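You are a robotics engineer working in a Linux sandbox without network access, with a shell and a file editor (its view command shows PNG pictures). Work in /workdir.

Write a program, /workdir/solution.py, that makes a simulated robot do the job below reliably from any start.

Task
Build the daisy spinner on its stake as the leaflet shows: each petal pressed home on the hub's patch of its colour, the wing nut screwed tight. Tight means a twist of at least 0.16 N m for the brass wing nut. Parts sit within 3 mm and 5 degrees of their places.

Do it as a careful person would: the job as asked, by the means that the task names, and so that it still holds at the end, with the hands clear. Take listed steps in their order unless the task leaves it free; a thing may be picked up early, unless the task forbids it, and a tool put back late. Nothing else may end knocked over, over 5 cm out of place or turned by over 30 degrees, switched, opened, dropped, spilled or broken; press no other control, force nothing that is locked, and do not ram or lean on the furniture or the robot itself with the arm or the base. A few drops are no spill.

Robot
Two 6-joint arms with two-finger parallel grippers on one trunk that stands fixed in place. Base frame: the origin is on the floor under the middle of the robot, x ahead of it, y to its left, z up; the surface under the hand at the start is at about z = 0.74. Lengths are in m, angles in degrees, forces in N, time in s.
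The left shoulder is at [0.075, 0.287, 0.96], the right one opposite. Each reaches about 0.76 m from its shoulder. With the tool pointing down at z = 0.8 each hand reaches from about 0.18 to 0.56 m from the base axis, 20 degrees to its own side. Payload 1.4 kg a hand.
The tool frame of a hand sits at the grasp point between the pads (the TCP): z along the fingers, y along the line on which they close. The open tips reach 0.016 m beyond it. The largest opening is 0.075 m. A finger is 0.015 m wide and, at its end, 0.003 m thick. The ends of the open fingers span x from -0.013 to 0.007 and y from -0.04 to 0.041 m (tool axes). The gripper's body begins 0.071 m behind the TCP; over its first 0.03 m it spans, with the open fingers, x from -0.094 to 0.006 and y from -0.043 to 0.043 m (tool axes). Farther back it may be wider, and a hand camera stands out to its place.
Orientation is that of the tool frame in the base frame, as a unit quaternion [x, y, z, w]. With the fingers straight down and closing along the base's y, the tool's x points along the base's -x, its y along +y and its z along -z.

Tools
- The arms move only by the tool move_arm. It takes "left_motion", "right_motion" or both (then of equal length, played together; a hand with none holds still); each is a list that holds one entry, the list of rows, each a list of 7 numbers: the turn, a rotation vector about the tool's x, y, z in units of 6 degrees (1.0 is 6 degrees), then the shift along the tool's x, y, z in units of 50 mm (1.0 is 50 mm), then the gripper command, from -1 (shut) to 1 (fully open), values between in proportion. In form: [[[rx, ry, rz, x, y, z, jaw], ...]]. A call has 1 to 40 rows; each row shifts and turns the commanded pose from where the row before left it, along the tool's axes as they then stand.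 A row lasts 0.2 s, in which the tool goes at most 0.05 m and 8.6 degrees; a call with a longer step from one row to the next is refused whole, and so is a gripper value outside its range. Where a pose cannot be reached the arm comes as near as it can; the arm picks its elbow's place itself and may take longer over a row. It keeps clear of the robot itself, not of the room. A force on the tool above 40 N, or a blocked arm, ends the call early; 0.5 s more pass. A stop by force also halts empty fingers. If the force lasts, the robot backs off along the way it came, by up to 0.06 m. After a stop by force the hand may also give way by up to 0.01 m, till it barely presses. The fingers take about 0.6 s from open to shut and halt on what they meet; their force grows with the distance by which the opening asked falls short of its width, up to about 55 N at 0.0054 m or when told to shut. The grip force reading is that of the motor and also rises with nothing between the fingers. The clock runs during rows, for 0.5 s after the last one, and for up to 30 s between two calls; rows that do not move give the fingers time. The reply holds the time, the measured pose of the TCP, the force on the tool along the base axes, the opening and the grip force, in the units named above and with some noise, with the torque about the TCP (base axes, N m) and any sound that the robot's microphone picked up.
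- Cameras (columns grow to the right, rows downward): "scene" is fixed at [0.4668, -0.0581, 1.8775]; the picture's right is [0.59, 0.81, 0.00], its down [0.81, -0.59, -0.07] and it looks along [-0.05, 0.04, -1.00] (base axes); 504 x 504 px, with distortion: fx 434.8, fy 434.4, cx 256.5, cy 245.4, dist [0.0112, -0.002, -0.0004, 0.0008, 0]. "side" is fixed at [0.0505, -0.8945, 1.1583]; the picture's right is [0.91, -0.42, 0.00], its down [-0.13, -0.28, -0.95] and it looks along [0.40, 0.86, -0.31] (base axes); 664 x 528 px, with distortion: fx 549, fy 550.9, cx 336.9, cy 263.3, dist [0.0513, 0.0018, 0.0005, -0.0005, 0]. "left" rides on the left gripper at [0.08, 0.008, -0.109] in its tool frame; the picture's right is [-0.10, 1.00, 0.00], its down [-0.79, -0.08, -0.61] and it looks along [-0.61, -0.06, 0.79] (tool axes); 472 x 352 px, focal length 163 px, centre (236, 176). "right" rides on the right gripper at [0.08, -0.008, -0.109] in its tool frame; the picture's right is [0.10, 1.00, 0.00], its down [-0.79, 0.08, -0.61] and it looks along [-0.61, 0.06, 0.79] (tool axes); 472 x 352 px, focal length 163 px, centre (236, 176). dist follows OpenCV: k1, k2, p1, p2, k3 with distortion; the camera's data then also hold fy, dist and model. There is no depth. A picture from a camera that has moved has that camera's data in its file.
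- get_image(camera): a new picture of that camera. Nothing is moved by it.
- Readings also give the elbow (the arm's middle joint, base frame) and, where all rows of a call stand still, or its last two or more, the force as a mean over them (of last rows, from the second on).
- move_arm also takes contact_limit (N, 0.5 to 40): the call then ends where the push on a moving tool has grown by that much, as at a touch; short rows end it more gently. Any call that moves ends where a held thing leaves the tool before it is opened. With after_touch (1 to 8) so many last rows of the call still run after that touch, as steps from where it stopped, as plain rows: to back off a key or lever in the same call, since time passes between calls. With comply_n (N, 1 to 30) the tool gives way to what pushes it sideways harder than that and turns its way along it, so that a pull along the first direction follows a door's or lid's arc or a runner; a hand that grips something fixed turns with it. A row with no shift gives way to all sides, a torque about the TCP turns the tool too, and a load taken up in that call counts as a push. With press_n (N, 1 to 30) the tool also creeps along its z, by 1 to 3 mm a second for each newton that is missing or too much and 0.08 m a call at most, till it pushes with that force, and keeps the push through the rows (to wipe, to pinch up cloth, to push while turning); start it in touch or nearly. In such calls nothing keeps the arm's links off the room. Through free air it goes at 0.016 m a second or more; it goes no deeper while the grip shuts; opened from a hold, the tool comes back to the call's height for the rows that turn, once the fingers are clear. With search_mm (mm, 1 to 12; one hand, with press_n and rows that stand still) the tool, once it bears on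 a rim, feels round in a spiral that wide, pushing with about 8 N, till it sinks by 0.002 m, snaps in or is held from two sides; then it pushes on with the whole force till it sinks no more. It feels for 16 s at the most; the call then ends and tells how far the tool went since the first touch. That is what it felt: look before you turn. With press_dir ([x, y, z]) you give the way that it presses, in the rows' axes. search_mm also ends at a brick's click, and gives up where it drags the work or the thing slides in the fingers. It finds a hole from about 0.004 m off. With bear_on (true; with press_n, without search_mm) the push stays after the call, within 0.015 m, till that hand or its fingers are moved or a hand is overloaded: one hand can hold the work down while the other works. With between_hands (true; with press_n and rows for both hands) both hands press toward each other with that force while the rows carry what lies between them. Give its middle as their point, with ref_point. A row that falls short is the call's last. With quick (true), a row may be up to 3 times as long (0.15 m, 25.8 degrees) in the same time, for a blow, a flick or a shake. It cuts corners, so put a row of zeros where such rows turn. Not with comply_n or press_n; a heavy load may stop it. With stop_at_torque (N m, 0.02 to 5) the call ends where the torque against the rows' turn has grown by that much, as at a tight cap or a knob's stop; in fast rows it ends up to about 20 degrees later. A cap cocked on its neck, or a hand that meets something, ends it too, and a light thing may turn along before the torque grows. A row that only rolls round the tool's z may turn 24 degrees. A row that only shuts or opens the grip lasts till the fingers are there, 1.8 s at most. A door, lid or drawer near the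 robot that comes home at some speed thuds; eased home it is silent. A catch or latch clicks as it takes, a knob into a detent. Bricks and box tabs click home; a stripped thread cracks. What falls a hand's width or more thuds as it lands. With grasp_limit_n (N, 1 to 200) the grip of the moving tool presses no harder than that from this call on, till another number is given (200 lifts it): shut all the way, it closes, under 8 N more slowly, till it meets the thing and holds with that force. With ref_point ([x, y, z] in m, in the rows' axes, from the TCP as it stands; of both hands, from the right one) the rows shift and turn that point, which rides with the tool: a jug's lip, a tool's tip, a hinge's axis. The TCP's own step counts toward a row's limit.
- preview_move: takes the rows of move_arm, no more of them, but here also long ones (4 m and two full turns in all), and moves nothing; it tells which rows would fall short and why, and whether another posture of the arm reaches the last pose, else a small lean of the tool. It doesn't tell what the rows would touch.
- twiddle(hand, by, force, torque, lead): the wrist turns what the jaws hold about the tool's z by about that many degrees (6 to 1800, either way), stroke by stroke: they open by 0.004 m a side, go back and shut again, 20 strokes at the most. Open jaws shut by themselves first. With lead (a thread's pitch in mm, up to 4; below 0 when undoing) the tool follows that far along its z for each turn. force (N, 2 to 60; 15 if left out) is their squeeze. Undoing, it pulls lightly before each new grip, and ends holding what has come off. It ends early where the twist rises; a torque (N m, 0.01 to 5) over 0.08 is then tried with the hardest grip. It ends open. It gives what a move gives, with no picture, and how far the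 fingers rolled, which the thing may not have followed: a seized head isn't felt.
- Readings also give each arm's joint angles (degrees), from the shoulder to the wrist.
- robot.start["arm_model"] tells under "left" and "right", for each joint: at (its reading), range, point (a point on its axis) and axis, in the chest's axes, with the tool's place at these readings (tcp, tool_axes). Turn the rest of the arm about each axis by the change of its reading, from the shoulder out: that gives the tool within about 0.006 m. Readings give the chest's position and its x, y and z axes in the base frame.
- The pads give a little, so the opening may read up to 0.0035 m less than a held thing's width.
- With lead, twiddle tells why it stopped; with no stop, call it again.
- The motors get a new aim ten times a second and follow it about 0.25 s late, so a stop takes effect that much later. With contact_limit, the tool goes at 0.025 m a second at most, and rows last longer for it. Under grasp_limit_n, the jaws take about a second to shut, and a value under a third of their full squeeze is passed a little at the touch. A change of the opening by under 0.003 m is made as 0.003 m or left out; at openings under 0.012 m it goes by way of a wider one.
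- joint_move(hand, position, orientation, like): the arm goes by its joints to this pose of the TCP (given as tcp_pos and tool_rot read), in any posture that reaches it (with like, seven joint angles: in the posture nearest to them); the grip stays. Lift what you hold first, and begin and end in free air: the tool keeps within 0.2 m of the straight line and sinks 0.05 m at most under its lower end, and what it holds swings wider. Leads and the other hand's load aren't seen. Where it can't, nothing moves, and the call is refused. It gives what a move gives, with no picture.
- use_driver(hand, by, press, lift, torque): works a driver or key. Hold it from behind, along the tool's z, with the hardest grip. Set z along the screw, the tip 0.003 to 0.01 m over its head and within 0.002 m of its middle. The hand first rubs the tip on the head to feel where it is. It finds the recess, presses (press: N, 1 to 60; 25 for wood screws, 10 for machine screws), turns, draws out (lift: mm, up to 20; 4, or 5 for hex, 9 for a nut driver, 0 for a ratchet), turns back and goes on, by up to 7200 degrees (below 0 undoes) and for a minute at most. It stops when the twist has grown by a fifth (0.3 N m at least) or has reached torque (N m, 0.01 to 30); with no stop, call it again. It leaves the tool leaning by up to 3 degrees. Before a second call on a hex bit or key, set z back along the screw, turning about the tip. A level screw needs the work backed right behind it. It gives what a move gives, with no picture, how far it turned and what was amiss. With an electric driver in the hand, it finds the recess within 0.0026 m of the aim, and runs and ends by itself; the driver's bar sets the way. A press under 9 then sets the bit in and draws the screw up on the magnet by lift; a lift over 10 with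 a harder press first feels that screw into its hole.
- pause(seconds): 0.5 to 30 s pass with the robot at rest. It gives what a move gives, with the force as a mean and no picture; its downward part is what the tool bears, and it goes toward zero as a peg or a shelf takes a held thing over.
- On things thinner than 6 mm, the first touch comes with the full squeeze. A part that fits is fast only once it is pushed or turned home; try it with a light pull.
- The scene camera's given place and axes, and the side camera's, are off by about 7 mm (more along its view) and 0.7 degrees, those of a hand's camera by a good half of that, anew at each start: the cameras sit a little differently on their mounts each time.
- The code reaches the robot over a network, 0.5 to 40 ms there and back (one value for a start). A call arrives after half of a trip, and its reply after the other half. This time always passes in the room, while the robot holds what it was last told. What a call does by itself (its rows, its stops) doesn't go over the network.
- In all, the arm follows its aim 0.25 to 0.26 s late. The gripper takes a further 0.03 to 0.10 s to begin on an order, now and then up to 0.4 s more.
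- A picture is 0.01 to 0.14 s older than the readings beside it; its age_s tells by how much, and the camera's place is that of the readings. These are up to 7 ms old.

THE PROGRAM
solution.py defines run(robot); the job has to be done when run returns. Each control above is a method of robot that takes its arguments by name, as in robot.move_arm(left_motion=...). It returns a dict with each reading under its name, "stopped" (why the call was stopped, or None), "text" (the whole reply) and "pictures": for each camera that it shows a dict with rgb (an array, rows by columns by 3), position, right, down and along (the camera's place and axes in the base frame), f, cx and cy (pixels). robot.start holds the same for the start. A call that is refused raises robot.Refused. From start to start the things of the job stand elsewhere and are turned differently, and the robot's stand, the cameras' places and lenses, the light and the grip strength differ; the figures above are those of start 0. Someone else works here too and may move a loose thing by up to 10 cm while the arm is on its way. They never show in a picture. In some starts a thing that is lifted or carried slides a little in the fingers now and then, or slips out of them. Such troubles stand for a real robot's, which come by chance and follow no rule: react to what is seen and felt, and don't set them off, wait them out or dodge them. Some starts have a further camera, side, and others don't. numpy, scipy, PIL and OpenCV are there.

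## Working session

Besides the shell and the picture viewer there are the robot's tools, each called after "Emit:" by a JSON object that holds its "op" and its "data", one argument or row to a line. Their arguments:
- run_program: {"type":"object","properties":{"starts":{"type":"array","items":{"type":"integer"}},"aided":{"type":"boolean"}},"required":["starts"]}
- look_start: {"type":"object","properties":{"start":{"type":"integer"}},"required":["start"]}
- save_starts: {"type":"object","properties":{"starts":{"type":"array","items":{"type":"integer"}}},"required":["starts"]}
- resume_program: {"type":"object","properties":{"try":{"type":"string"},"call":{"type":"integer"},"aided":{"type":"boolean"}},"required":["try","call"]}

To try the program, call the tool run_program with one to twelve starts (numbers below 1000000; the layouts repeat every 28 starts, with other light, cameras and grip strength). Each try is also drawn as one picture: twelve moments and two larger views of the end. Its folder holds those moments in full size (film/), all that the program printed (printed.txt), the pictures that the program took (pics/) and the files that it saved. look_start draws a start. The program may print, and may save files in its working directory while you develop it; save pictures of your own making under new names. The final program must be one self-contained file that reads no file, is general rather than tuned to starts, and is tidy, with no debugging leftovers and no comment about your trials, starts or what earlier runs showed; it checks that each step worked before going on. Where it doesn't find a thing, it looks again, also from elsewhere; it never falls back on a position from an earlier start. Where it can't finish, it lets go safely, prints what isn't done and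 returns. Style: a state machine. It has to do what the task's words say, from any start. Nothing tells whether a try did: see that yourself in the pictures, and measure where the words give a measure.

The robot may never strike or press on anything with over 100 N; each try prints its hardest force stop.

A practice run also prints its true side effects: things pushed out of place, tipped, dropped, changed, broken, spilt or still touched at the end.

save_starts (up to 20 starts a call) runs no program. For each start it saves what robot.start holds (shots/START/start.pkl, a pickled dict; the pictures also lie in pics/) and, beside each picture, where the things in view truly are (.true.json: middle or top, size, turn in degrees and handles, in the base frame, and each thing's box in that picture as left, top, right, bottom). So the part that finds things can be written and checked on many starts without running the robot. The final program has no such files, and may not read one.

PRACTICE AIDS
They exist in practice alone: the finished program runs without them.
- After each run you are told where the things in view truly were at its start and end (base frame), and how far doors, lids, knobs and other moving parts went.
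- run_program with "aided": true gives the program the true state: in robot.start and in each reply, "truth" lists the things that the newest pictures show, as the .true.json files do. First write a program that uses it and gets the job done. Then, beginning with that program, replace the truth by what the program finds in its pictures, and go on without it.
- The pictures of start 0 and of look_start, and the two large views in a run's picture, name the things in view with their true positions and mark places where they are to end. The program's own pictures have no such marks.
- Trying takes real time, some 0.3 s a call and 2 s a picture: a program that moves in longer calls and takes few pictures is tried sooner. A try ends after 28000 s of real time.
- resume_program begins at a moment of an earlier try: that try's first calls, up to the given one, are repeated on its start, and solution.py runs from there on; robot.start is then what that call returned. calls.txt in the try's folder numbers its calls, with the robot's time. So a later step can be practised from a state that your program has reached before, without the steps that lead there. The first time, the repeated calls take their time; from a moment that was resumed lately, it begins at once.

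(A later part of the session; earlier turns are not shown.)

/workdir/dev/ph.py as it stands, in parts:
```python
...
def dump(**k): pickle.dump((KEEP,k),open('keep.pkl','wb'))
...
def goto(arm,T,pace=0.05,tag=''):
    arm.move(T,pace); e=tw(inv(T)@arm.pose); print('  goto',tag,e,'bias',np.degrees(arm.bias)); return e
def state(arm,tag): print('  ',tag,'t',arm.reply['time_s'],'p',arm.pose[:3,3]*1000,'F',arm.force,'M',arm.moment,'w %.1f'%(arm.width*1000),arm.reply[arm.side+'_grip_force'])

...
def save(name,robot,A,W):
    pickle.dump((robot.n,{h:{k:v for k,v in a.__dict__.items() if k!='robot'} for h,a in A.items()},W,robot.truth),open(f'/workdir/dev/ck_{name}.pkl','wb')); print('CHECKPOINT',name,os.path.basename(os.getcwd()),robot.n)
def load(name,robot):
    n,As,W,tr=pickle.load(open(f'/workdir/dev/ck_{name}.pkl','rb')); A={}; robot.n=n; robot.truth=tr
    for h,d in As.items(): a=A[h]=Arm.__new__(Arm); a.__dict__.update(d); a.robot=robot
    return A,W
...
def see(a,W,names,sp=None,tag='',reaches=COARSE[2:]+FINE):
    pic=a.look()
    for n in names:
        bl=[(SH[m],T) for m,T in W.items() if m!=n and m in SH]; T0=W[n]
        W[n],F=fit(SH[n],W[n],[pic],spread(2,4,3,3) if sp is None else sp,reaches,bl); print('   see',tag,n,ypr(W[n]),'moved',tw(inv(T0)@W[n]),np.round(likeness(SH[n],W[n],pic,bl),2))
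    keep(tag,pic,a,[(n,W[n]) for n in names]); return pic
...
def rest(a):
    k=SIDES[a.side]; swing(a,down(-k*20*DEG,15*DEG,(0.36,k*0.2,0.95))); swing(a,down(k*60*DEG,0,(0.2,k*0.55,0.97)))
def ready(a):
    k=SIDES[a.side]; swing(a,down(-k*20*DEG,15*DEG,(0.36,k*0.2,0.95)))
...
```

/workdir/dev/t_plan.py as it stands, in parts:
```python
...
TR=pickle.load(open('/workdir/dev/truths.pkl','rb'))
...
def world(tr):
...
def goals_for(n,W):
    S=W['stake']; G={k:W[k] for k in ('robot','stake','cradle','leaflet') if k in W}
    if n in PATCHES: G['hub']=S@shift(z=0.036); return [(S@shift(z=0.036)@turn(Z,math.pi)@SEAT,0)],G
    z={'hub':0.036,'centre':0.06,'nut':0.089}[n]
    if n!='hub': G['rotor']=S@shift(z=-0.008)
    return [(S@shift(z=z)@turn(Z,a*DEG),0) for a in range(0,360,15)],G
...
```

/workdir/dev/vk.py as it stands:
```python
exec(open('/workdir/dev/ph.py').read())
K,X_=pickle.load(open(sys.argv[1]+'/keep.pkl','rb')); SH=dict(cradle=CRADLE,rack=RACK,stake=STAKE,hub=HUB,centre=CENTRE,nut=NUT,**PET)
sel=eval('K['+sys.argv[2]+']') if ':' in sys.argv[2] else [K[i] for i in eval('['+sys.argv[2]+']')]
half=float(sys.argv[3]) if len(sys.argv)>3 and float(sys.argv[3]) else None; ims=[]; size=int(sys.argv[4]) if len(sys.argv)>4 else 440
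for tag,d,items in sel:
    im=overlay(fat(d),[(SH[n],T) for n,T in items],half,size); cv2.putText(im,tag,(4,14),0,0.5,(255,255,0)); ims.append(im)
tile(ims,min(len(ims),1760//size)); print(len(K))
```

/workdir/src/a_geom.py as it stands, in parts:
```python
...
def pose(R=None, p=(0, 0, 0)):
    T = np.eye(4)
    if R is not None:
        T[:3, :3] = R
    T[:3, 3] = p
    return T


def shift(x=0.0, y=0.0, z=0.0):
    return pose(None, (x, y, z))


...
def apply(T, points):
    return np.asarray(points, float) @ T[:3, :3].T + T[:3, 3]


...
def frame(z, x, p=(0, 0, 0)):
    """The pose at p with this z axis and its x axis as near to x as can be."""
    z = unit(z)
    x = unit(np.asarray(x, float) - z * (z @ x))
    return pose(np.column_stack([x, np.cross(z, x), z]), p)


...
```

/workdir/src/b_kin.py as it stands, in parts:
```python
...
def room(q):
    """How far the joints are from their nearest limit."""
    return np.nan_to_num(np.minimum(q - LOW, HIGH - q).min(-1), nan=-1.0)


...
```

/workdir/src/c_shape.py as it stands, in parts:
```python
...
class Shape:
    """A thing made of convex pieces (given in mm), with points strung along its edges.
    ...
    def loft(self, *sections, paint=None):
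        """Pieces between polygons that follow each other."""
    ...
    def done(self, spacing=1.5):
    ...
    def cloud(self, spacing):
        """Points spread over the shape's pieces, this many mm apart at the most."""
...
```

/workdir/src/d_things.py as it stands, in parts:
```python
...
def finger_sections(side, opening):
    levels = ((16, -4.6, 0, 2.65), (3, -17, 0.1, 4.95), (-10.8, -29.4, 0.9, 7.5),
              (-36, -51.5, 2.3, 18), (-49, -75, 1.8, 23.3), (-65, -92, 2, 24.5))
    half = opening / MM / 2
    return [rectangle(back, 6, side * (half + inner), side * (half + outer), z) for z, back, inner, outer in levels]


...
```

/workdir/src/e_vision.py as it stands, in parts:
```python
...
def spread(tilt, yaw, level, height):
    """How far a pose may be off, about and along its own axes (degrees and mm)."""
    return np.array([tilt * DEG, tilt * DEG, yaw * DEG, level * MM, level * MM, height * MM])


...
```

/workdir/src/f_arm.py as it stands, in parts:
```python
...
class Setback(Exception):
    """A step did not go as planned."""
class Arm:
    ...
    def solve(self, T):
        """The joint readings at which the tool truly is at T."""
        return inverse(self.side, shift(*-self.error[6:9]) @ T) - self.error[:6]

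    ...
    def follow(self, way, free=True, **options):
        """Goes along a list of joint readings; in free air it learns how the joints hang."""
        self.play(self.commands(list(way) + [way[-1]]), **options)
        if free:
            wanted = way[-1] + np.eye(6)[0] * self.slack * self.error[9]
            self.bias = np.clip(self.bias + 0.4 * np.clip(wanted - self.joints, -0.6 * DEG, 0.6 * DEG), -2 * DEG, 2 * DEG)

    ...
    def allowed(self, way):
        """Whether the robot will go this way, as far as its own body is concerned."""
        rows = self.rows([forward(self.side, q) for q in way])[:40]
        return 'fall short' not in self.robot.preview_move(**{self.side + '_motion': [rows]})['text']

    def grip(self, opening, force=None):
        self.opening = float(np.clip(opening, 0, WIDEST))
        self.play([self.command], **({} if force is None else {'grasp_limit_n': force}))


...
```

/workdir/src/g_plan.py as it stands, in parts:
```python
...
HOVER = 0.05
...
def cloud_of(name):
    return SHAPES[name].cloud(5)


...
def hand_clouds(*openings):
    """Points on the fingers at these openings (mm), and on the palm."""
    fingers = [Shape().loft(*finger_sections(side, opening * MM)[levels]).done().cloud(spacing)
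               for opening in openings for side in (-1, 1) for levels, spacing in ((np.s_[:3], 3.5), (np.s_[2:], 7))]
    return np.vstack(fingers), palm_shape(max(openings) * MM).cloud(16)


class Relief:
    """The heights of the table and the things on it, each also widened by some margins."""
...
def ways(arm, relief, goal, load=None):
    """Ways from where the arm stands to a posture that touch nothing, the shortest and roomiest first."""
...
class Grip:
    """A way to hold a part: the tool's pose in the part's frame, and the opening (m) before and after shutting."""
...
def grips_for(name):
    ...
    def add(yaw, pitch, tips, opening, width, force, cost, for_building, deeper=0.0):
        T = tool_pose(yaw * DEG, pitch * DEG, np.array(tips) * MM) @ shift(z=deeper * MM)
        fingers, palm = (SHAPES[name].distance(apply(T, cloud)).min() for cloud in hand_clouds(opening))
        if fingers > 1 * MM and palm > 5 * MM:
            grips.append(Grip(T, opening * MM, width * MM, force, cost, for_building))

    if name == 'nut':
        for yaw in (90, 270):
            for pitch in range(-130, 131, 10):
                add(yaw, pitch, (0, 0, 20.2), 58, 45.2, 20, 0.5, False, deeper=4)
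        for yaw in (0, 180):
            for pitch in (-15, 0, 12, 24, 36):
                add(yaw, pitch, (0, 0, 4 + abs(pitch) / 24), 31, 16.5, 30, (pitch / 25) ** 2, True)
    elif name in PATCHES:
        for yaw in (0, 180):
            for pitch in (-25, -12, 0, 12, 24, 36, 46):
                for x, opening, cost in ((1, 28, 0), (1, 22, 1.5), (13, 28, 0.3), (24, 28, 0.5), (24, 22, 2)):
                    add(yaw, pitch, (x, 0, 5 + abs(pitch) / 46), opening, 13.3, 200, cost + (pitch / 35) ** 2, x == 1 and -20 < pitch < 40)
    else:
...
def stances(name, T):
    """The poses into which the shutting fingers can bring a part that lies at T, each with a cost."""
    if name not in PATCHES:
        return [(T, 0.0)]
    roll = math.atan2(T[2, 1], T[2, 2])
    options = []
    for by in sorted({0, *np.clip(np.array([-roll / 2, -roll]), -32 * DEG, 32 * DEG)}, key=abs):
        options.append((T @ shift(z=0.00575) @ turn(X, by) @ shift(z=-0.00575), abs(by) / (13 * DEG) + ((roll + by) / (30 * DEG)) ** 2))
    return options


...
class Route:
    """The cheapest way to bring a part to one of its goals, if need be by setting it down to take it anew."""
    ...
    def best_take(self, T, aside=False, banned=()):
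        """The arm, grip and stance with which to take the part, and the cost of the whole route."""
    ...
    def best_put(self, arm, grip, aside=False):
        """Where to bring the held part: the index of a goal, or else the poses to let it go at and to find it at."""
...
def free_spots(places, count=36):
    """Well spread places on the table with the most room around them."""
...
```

View /workdir/view/a.png

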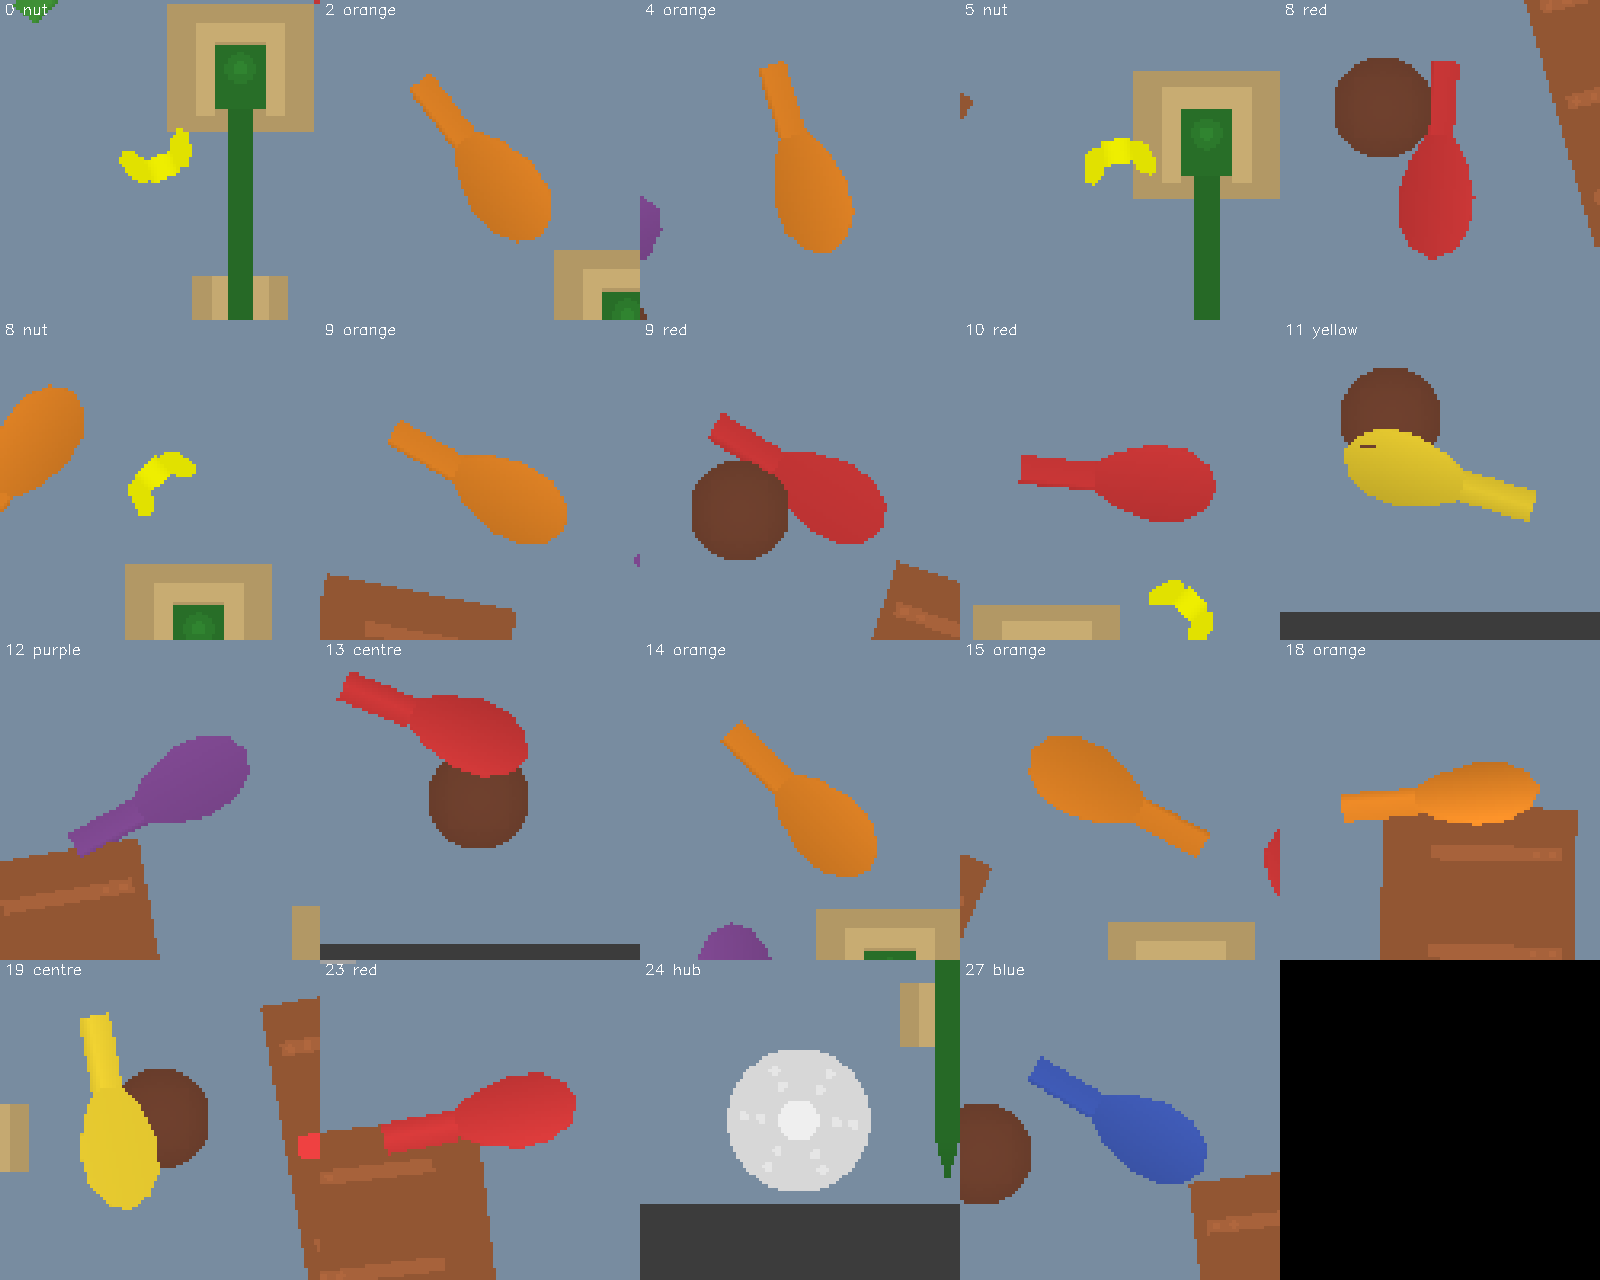

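```bash
cd /workdir
python3 - <<'E'
s=open('/workdir/src/g_plan.py').read()
s=s.replace('''    """Points on the fingers at these openings (mm), and on the palm."""
    fingers = [Shape().loft(*finger_sections(side, opening * MM)[levels]).done().cloud(spacing)
               for opening in openings for side in (-1, 1) for levels, spacing in ((np.s_[:3], 3.5), (np.s_[2:], 7))]
''','''    """Points on the fingers, which move between these openings (mm), and on the palm."""
    stretches = [(opening, np.s_[:2], 3.5) for opening in set(openings)]
    stretches += [(opening, np.s_[1:4], 7) for opening in set(openings)] + [(max(openings), np.s_[3:], 11)]
    fingers = [Shape().loft(*finger_sections(side, opening * MM)[levels]).done().cloud(spacing)
               for opening, levels, spacing in stretches for side in (-1, 1)]
''')
open('/workdir/src/g_plan.py','w').write(s)
E
cat > dev/ph2.py <<'E'
__name__='x'
exec(open('/workdir/dev/t_plan.py').read())
def go(a,W,T,without=(),load=None):
    q=a.solve(T); assert room(q)>0,'unreachable'
    for w in ways(a,Relief({n:P for n,P in W.items() if n not in without and n in SHAPES}),q,load):
        if a.allowed(w): a.follow(w); return
    raise Setback('no way')
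def sh(W): return {n:T for n,T in W.items() if n in SHAPES}
def pick(a,W,n,g,off=np.eye(4),sp=None):
    a.opening=g.opening; go(a,W,shift(z=HOVER)@W[n]@off@g.pose)
    for z in (HOVER,0.015):
        if z<HOVER: goto(a,shift(z=z)@W[n]@off@g.pose,0.06)
        see(a,W,[n],sp,'pre')
    goto(a,W[n]@off@g.pose,0.02); state(a,'down'); see(a,W,[n],sp,'down',FINE); print('   in hand',tw(inv(g.pose)@inv(W[n]@off)@a.pose)); a.grip(0,g.force); state(a,'gripped'); held=inv(a.pose)@W[n]@off; held[1,3]=inv(g.pose)[1,3]
    goto(a,shift(z=HOVER)@a.pose,0.08); W[n]=a.pose@held; see(a,W,[n],spread(8,8,3,3),'held'); held=inv(a.pose)@W[n]; print('   held vs plan',tw(g.pose@held),a.width); return held
def drop(a,W,n,held,P,opening):
    go(a,W,shift(z=HOVER)@P@inv(held),[n],apply(held,cloud_of(n))); goto(a,shift(z=0.012)@P@inv(held),0.06); goto(a,shift(z=0.001)@P@inv(held),0.02); state(a,'put'); a.grip(opening); goto(a,shift(z=HOVER)@a.pose,0.05)
E
cat > solution.py <<'E'
exec(open('/workdir/dev/ph2.py').read())
def run(robot):
    robot=Spy(robot); A,W0=load('centre',robot); a=A['left']; W=world(TR[1]); W.update(W0); print(list(W0))
    def T_(): t=robot.truth['brass wing nut']; print('TRUTH',t['centre'],t['yaw'],t['tilt'])
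    try:
        W['nut']=pose(rot(Z*-73*DEG)@rot(X*90*DEG),(0.291,-0.1135,0.7485))
        for i in range(4):
            g,G=goals_for('nut',W); r=Route('nut',list(A.values()),sh(W),g,G,free_spots(sh(W))); b,k,P,c=r.best_take(W['nut']); gr=r.grips[k]; print('TAKE',b.side,k,c,ypr(P@gr.pose))
            if b is not a: rest(a); a=b; ready(a)
            held=pick(a,W,'nut',gr,sp=spread(6,8,3,3)); T_()
            goal,D,R=r.best_put(a,Grip(inv(held),gr.opening,gr.width,gr.force,0,gr.for_building)); print('PUT',goal,None if D is None else (ypr(D),ypr(D@inv(held))))
            if goal is not None: save('nutheld',robot,A,dict(W,held=held,goal=g[goal][0],side=a.side)); break
            drop(a,W,'nut',held,D,gr.opening); W['nut']=R; see(a,W,['nut'],spread(5,8,4,2),'laid',COARSE[1:]+FINE); T_()
    except Exception:
        import traceback; traceback.print_exc()
    dump()
E
```

```text
(no output)
```

Emit:
{"op": "resume_program", "data": {
  "try": "017_start1",
  "call": 205,
  "aided": true
}}

```text
start 1: the program ran to its end; ended at 285 s after 29 calls; force stops 0; side effects: none; picture: runs/020_start1/film.png
truly, at the start (base frame, m): spinner hub middle [0.305, 0.17, 0.752], turned -129.0 degrees; daisy centre middle [0.557, -0.079, 0.748], turned 40.0 degrees; red petal middle [0.498, -0.153, 0.749], turned -162.0 degrees; orange petal middle [0.428, 0.317, 0.771], turned 30.0 degrees; yellow petal middle [0.267, -0.277, 0.748], turned -82.0 degrees; green petal middle [0.224, 0.346, 0.748], turned 52.0 degrees; blue petal middle [0.381, -0.054, 0.748], turned 83.0 degrees; purple petal middle [0.427, 0.143, 0.748], turned -10.0 degrees; brass wing nut middle [0.28, -0.118, 0.748], turned -73.0 degrees; spinner stake middle [0.358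, 0.05, 0.787], turned -90.0 degrees; right petal rack middle [0.427, -0.229, 0.754], turned -99.0 degrees; left petal rack middle [0.365, 0.309, 0.754], turned 90.0 degrees; daisy spinner leaflet middle [0.724, 0.12, 0.873], turned -93.0 degrees
truly, at the end (base frame, m): spinner hub middle [0.471, 0.05, 0.788], turned 70.0 degrees; daisy centre middle [0.471, 0.05, 0.808], turned 55.0 degrees; red petal middle [0.498, -0.153, 0.749], turned -162.0 degrees; orange petal middle [0.421, 0.109, 0.792], turned 72.0 degrees; yellow petal middle [0.267, -0.277, 0.748], turned -82.0 degrees; green petal middle [0.224, 0.346, 0.748], turned 52.0 degrees; blue petal middle [0.381, -0.054, 0.748], turned 83.0 degrees; purple petal middle [0.427, 0.143, 0.748], turned -10.0 degrees; brass wing nut middle [0.29, -0.176, 0.748], turned -149.0 degrees; left petal rack middle [0.364, 0.309, 0.754], turned 89.0 degrees; spinner stake middle [0.353, 0.05, 0.787], turned -90.0 degrees; daisy spinner leaflet middle [0.724, 0.12, 0.873], turned -93.0 degrees; right petal rack middle [0.427, -0.229, 0.754], turned -99.0 degrees
['cradle', 'stake', 'red', 'orange', 'yellow', 'green', 'blue', 'purple', 'hub', 'centre']
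TAKE right 3 13.606281710695573 [-163.    -10.   -180.    274.33 -118.6   760.2 ]
   see pre nut [ -73.61    0.38   90.69  287.42 -116.49  746.45] moved [ 0.69 -0.62 -0.38  1.81 -2.05  4.3 ] [0.91 1.  ]
  goto  [ 0.22  0.2   0.08  0.12 -0.19  0.67] bias [ 0.1  -0.27  0.25 -0.2   0.02  0.16]
   see pre nut [ -72.85    1.51   88.79  287.49 -116.21  747.11] moved [-1.91  0.76 -1.13 -0.26  0.66 -0.15] [0.87 1.  ]
  goto  [ 0.32 -0.12  0.07 -0.25 -0.26 -0.73] bias [ 0.06 -0.23  0.28 -0.25  0.15  0.1 ]
   down t 261.0 p [ 271.63 -121.72  759.83] F [-1.7 -1.   1. ] M [-0.04 -0.03 -0.03] w 58.3 0.1
   see down nut [ -72.62    1.43   88.27  287.62 -116.21  747.2 ] moved [-0.53  0.23  0.09  0.04  0.09 -0.12] [0.78 1.  ]
   in hand [ 0.2  -0.64  0.28 -0.07 -0.17 -0.45]
   gripped t 262.8 p [ 271.91 -122.05  759.81] F [-1.03 -0.34  1.27] M [-0.02 -0.03  0.01] w 45.0 16.8
  goto  [-0.18 -0.01 -0.13 -0.82 -0.58  0.52] bias [ 0.14 -0.29  0.3  -0.2   0.1   0.22]
   see held nut [ -73.05    0.83   88.37  289.18 -116.82  795.98] moved [ 0.1  -0.55  0.78 -0.07 -0.51 -0.62] [0.77 0.9 ]
   held vs plan [-0.53 -0.4   0.66 -0.07 -1.13 -0.16] 0.045
TRUTH [0.281, -0.119, 0.797] -72.0 90
PUT None (array([-150.  ,    0.  ,   90.  ,  295.  , -185.  ,  748.45]), array([ 120.52,   -9.47,  179.33,  285.85, -169.84,  761.11]))
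  goto  [ 0.19 -0.36  0.04 -0.32 -0.27  0.58] bias [ 0.   -0.32  0.36 -0.25  0.4   0.15]
  goto  [ 0.05  0.04 -0.05  0.05 -1.4   0.54] bias [ 0.03 -0.31  0.25 -0.17  0.39  0.2 ]
   put t 270.5 p [ 284.58 -170.43  761.57] F [0.5 0.4 0.4] M [-0.03  0.04  0.  ] w 45.0 16.1
  goto  [-0.22 -0.09 -0.03 -0.24  1.42 -1.48] bias [ 0.03 -0.24  0.35 -0.25  0.4   0.2 ]
   see laid nut [-148.98   11.19   91.09  292.93 -187.57  745.91] moved [  0.99   0.91 -11.2    3.08  -2.54  -1.2 ] [0.83 1.  ]
TRUTH [0.29, -0.176, 0.748] -149.0 90
TAKE left 0 inf [ 129.92  -38.04  165.73  285.27 -178.04  754.26]
Traceback (most recent call last):
  File "solution.py", line 10, in run
    held=pick(a,W,'nut',gr,sp=spread(6,8,3,3)); T_()
  File "<string>", line 10, in pick
  File "<string>", line 4, in go
AssertionError: unreachable
```

```bash
cd /workdir && python3 - <<'E'
s=open('/workdir/src/g_plan.py').read()
s=s.replace('''                add(yaw, pitch, (0, 0, 20.2), 58, 45.2, 20, 0.5, False, deeper=4)
''','''                lean = min(abs(abs(pitch) - 90), 45) * DEG
                add(yaw, pitch, (0, 0, 20.2), 58, 45.2, 20, 0.5, False, (7 - 5.3 * math.sin(lean)) / math.cos(lean))
''')
s=s.replace('''    if name not in PATCHES:
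        return [(T, 0.0)]
''','''    if name == 'nut' and abs(T[2, 2]) < 0.7:
        return [(frame(T[:3, 2] * (1, 1, 0), np.cross(Z, T[:3, 2]) * np.sign(T[2, 1] + 1e-9), T[:3, 3]), 0.0)]
    if name not in PATCHES:
        return [(T, 0.0)]
''')
open('/workdir/src/g_plan.py','w').write(s)
s=open('/workdir/dev/ph2.py').read()
s=s.replace("def pick(a,W,n,g,off=np.eye(4),sp=None):","def pick(a,W,n,g,sp=None,sink=0):\n    def P(): return stances(n,W[n])[0][0]").replace('W[n]@off','P()')
s=s.replace("goto(a,P()@g.pose,0.02)","goto(a,shift(z=-sink)@P()@g.pose,0.02)").replace("shift(z=0.001)@P@inv","shift(z=-0.004)@P@inv")
open('/workdir/dev/ph2.py','w').write(s)
s=open('/workdir/solution.py').read()
s=s.replace("sp=spread(6,8,3,3))","sp=spread(6,8,3,3),sink=0.001*(abs(W['nut'][2,2])<0.5))")
open('/workdir/solution.py','w').write(s)
E
python3 dev/vk.py runs/020_start1 0:8 40 350
```

```text
5
```

Emit:
{"op": "resume_program", "data": {
  "try": "017_start1",
  "call": 205,
  "aided": true
}}

```text
start 1: the program ran to its end; ended at 315 s after 44 calls; force stops 0; side effects: ds nut is still touched; picture: runs/021_start1/film.png
truly, at the start (base frame, m): spinner hub middle [0.305, 0.17, 0.752], turned -129.0 degrees; daisy centre middle [0.557, -0.079, 0.748], turned 40.0 degrees; red petal middle [0.498, -0.153, 0.749], turned -162.0 degrees; orange petal middle [0.428, 0.317, 0.771], turned 30.0 degrees; yellow petal middle [0.267, -0.277, 0.748], turned -82.0 degrees; green petal middle [0.224, 0.346, 0.748], turned 52.0 degrees; blue petal middle [0.381, -0.054, 0.748], turned 83.0 degrees; purple petal middle [0.427, 0.143, 0.748], turned -10.0 degrees; brass wing nut middle [0.28, -0.118, 0.748], turned -73.0 degrees; spinner stake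 middle [0.358, 0.05, 0.787], turned -90.0 degrees; right petal rack middle [0.427, -0.229, 0.754], turned -99.0 degrees; left petal rack middle [0.365, 0.309, 0.754], turned 90.0 degrees; daisy spinner leaflet middle [0.724, 0.12, 0.873], turned -93.0 degrees
truly, at the end (base frame, m): spinner hub middle [0.471, 0.05, 0.788], turned 70.0 degrees; daisy centre middle [0.471, 0.05, 0.808], turned 55.0 degrees; red petal middle [0.498, -0.153, 0.749], turned -162.0 degrees; orange petal middle [0.421, 0.109, 0.792], turned 72.0 degrees; yellow petal middle [0.267, -0.277, 0.748], turned -82.0 degrees; green petal middle [0.224, 0.346, 0.748], turned 52.0 degrees; blue petal middle [0.381, -0.054, 0.748], turned 83.0 degrees; purple petal middle [0.427, 0.143, 0.748], turned -10.0 degrees; brass wing nut middle [0.302, -0.148, 0.798], turned 19.0 degrees; right petal rack middle [0.427, -0.229, 0.754], turned -99.0 degrees; spinner stake middle [0.353, 0.05, 0.787], turned -90.0 degrees
 2.6] M [ 0.03  0.07 -0.02] w 58.0 0.5
   see down nut [178.92 -12.53  86.64 526.61 292.12 745.39] moved [ 0.18 -0.73 -0.83 -0.21 -0.38 -0.01] [0.83 1.  ]
   in hand [ 0.87 -0.13 -0.34  2.4  -3.15 -6.59]
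   gripped t 286.9 p [530.24 318.19 760.82] F [-0.85  0.5   1.98] M [0.02 0.03 0.  ] w 10.8 19.1
  goto  [-0.39  0.13 -0.2  -0.98  2.03  4.6 ] bias [-0.11  0.05 -0.27  0.17 -0.07 -0.02]
   see held nut [172.6    1.41  86.71 530.12 290.12 791.69] moved [-3.37 -5.51 -1.99 -2.4   0.71 -0.37] [0.18 0.84]
   held vs plan [-3.79 -6.16 -1.36 -2.4  -5.77 -0.13] 0.0108
TRUTH [0.539, 0.295, 0.792] 153.0 92
PUT None (array([  30.  ,    0.  ,   10.  ,  309.  , -147.  ,  741.47]), array([ 128.54,   45.77, -171.75,  309.1 , -137.29,  770.32]))
  goto  [-0.03  0.43  0.04  2.3  -0.37 -0.46] bias [ 0.04 -0.04 -0.36 -0.02 -0.09  0.  ]
  goto  [  0.32  -2.01   0.12 -11.29  -0.92  -1.82] bias [ 0.    0.2  -0.4   0.22 -0.02 -0.05]
   put t 299.4 p [ 312.63 -142.77  775.75] F [-0.1  1.5  3.2] M [-0.02  0.02  0.03] w 10.4 16.6
  goto  [ 0.33 -0.01  0.03  2.61  0.02  1.28] bias [-0.03  0.09 -0.56  0.46  0.13 -0.08]
   see laid nut [  18.52   -7.3     3.2   310.11 -147.62  740.86] moved [  2.45  -7.59 -11.26   0.65  -1.09   0.86] [0.22 1.  ]
TRUTH [0.302, -0.149, 0.752] 19.0 0
TAKE left 60 0.14611654977249083 [  18.52   -7.3  -176.8   307.4  -149.71  760.57]
   see pre nut [  18.4   -10.28   -0.85  308.42 -145.43  741.25] moved [-4.06 -2.99 -0.05 -0.85  2.64  0.36] [0.43 1.  ]
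  goto  [ 0.16  0.15 -0.16 -0.47  0.3   0.22] bias [ 0.05  0.07 -0.51  0.25  0.1   0.05]
   see pre nut [  19.97   -9.61    0.    311.17 -144.56  739.91] moved [ 1.12  0.66  1.55  2.6  -0.01 -1.84] [0.36 1.  ]
  goto  [ 0.2  -0.02  0.11 -0.05 -0.56 -1.27] bias [ 0.06  0.1  -0.44  0.07  0.11  0.03]
   down t 311.7 p [ 306.95 -145.5   760.75] F [-1.4  0.9  0.4] M [ 0.03 -0.04 -0.02] w 31.0 0.0
   see down nut [  19.58   -8.27    3.95  308.98 -143.64  739.25] moved [ 3.88  1.33 -0.43 -1.83  1.61 -0.36] [0.33 1.  ]
   in hand [-3.68  1.31 -0.33  1.29 -0.43 -1.67]
   gripped t 313.1 p [ 306.86 -145.61  760.92] F [-0.17 -0.03  1.08] M [ 0.02  0.01 -0.03] w 16.2 25.4
  goto  [ 0.24  0.02  0.02 -0.39 -0.89  3.89] bias [ 0.05 -0.01 -0.58  0.24  0.1   0.03]
   see held nut [  19.74  -11.17   -0.85  308.36 -144.08  783.83] moved [-5.   -2.88  0.25 -1.21 -0.25 -1.35] [0.36 0.76]
   held vs plan [-1.35 -1.62 -0.11 -2.9  -0.16 -3.15] 0.0162
TRUTH [0.302, -0.148, 0.798] 19.0 0
PUT 16 None
CHECKPOINT nutheld 021_start1 249
```

View /workdir/view/a.png

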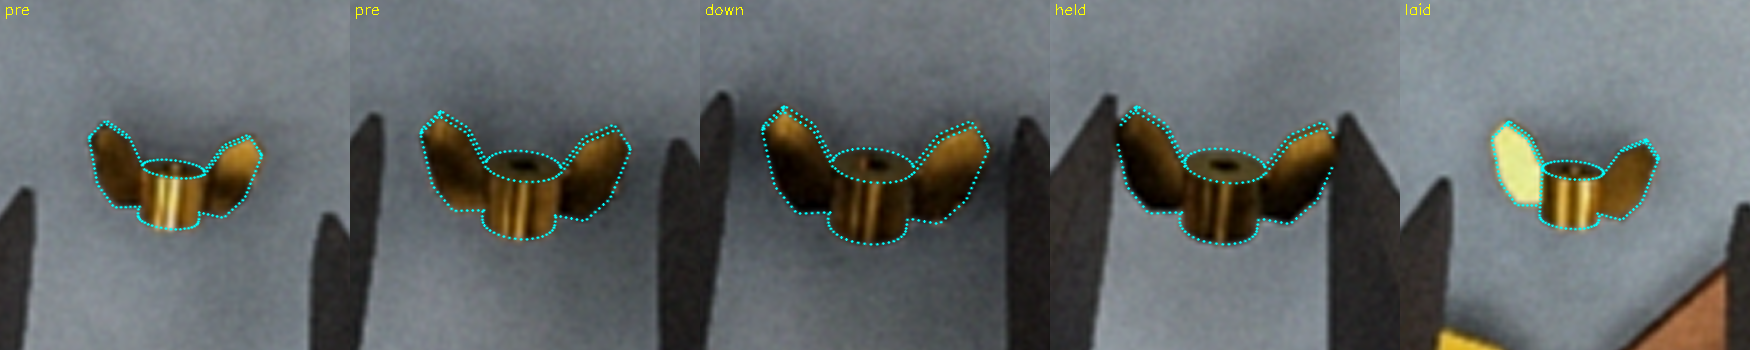

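```bash
cd /workdir && head -32 runs/021_start1/printed.txt; python3 dev/vk.py runs/021_start1 4:14 50 350
```

```text
['cradle', 'stake', 'red', 'orange', 'yellow', 'green', 'blue', 'purple', 'hub', 'centre']
TAKE left 3 13.593876894717546 [-163.    -10.   -180.    273.97 -118.71  758.06]
   see pre nut [ -72.75    0.35   90.56  289.92 -112.85  749.91] moved [ 0.56  0.25 -0.36 -0.94  1.41  0.84] [0.94 1.  ]
  goto  [ 0.15  0.15 -0.03  1.23  0.27 -0.16] bias [ 0.01  0.18 -0.61  0.47  0.09 -0.06]
   see pre nut [ -72.9    -0.45   88.97  290.13 -113.55  749.63] moved [-1.59 -0.15  0.81  0.73 -0.28  0.02] [0.82 1.  ]
  goto  [-0.01  0.08  0.16  0.86  0.84 -2.11] bias [ 0.01  0.34 -0.72  0.41  0.12 -0.12]
   down t 255.4 p [ 272.41 -118.12  760.41] F [-0.7  1.3  1.8] M [ 0.01 -0.01  0.02] w 58.3 0.4
   see down nut [ -73.3    -0.91   88.43  290.12 -113.53  750.39] moved [-0.55 -0.41  0.45 -0.02  0.76  0.01] [0.73 1.  ]
   in hand [ 0.06  0.08 -0.25  0.56  0.68 -0.37]
   gripped t 257.4 p [ 272.77 -118.37  760.56] F [-1.59  1.48  1.24] M [ 0.02 -0.02 -0.02] w 45.0 16.6
  goto  [-0.38 -0.03 -0.12 -1.62  1.39  3.32] bias [-0.04  0.18 -0.76  0.45  0.06 -0.15]
   see held nut [ -72.75   -2.7    88.5   291.35 -111.14  796.16] moved [-1.51  0.48  3.1  -0.01 -0.7  -0.85] [0.78 0.9 ]
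   held vs plan [-1.44  0.22  3.18 -0.   -1.28 -1.08] 0.045
TRUTH [0.281, -0.117, 0.794] -73.0 90
PUT None (array([180.  ,   0.  ,  90.  , 525.  , 295.  , 748.45]), array([ 90.3 ,  -8.56, 176.78, 524.48, 314.15, 758.8 ]))
  goto  [ 0.24  0.06 -0.12 -0.93 -0.28  0.76] bias [-0.05 -0.03 -0.49  0.47  0.   -0.09]
  goto  [ 0.52 -0.    0.26  0.13 -0.16 -5.38] bias [-0.02  0.11 -0.25  0.23  0.03 -0.13]
   put t 268.8 p [524.02 313.47 760.13] F [-1.2 -1.1  3.6] M [-0.03  0.09  0.03] w 45.0 17.0
  goto  [ 0.6  -0.02  0.08  0.22 -1.27  3.44] bias [-0.07 -0.13 -0.14  0.12  0.06 -0.17]
   see laid nut [-178.73   -9.52   89.57  527.11  292.73  748.42] moved [-0.32  1.23  9.53 -2.11 -0.03 -2.27] [0.81 1.  ]
TRUTH [0.526, 0.305, 0.748] 179.0 90
TAKE left 46 7.109523398609931 [-88.81 -30.   180.   526.56 319.02 757.57]
   see pre nut [179.27 -11.83  87.96 526.23 291.9  744.92] moved [-1.98 -2.01  2.26  0.3  -3.59 -0.83] [0.61 1.  ]
  goto  [-0.07 -0.12 -0.51 -1.72  0.19  0.2 ] bias [-0.14 -0.08 -0.27  0.2  -0.1  -0.06]
   see pre nut [179.71 -13.32  86.28 526.5  292.1  745.8 ] moved [-1.58  0.36  1.51 -0.08  0.91  0.23] [0.81 1.  ]
  goto  [ 0.54 -0.12  0.24  2.71 -3.59 -7.09] bias [-0.15  0.15 -0.03 -0.04 -0.07 -0.05]
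   down t 282.8 p [530.63 319.51 761.46] F [-3.1  0.9  2.6] M [ 0.03  0.07 -0.02] w 58.0 0.5
   see down nut [178.92 -12.53  86.64 526.61 292.12 745.39] moved [ 0.18 -0.73 -0.83 -0.21 -0.38 -0.01] [0.83 1.  ]
   in hand [ 0.87 -0.13 -0.34  2.4  -3.15 -6.59]
   gripped t 286.9 p [530.24 318.19 760.82] F [-0.85  0.5   1.98] M [0.02 0.03 0.  ] w 10.8 19.1
  goto  [-0.39  0.13 -0.2  -0.98  2.03  4.6 ] bias [-0.11  0.05 -0.27  0.17 -0.07 -0.02]
   see held nut [172.6    1.41  86.71 530.12 290.12 791.69] moved [-3.37 -5.51 -1.99 -2.4   0.71 -0.37] [0.18 0.84]
14
```

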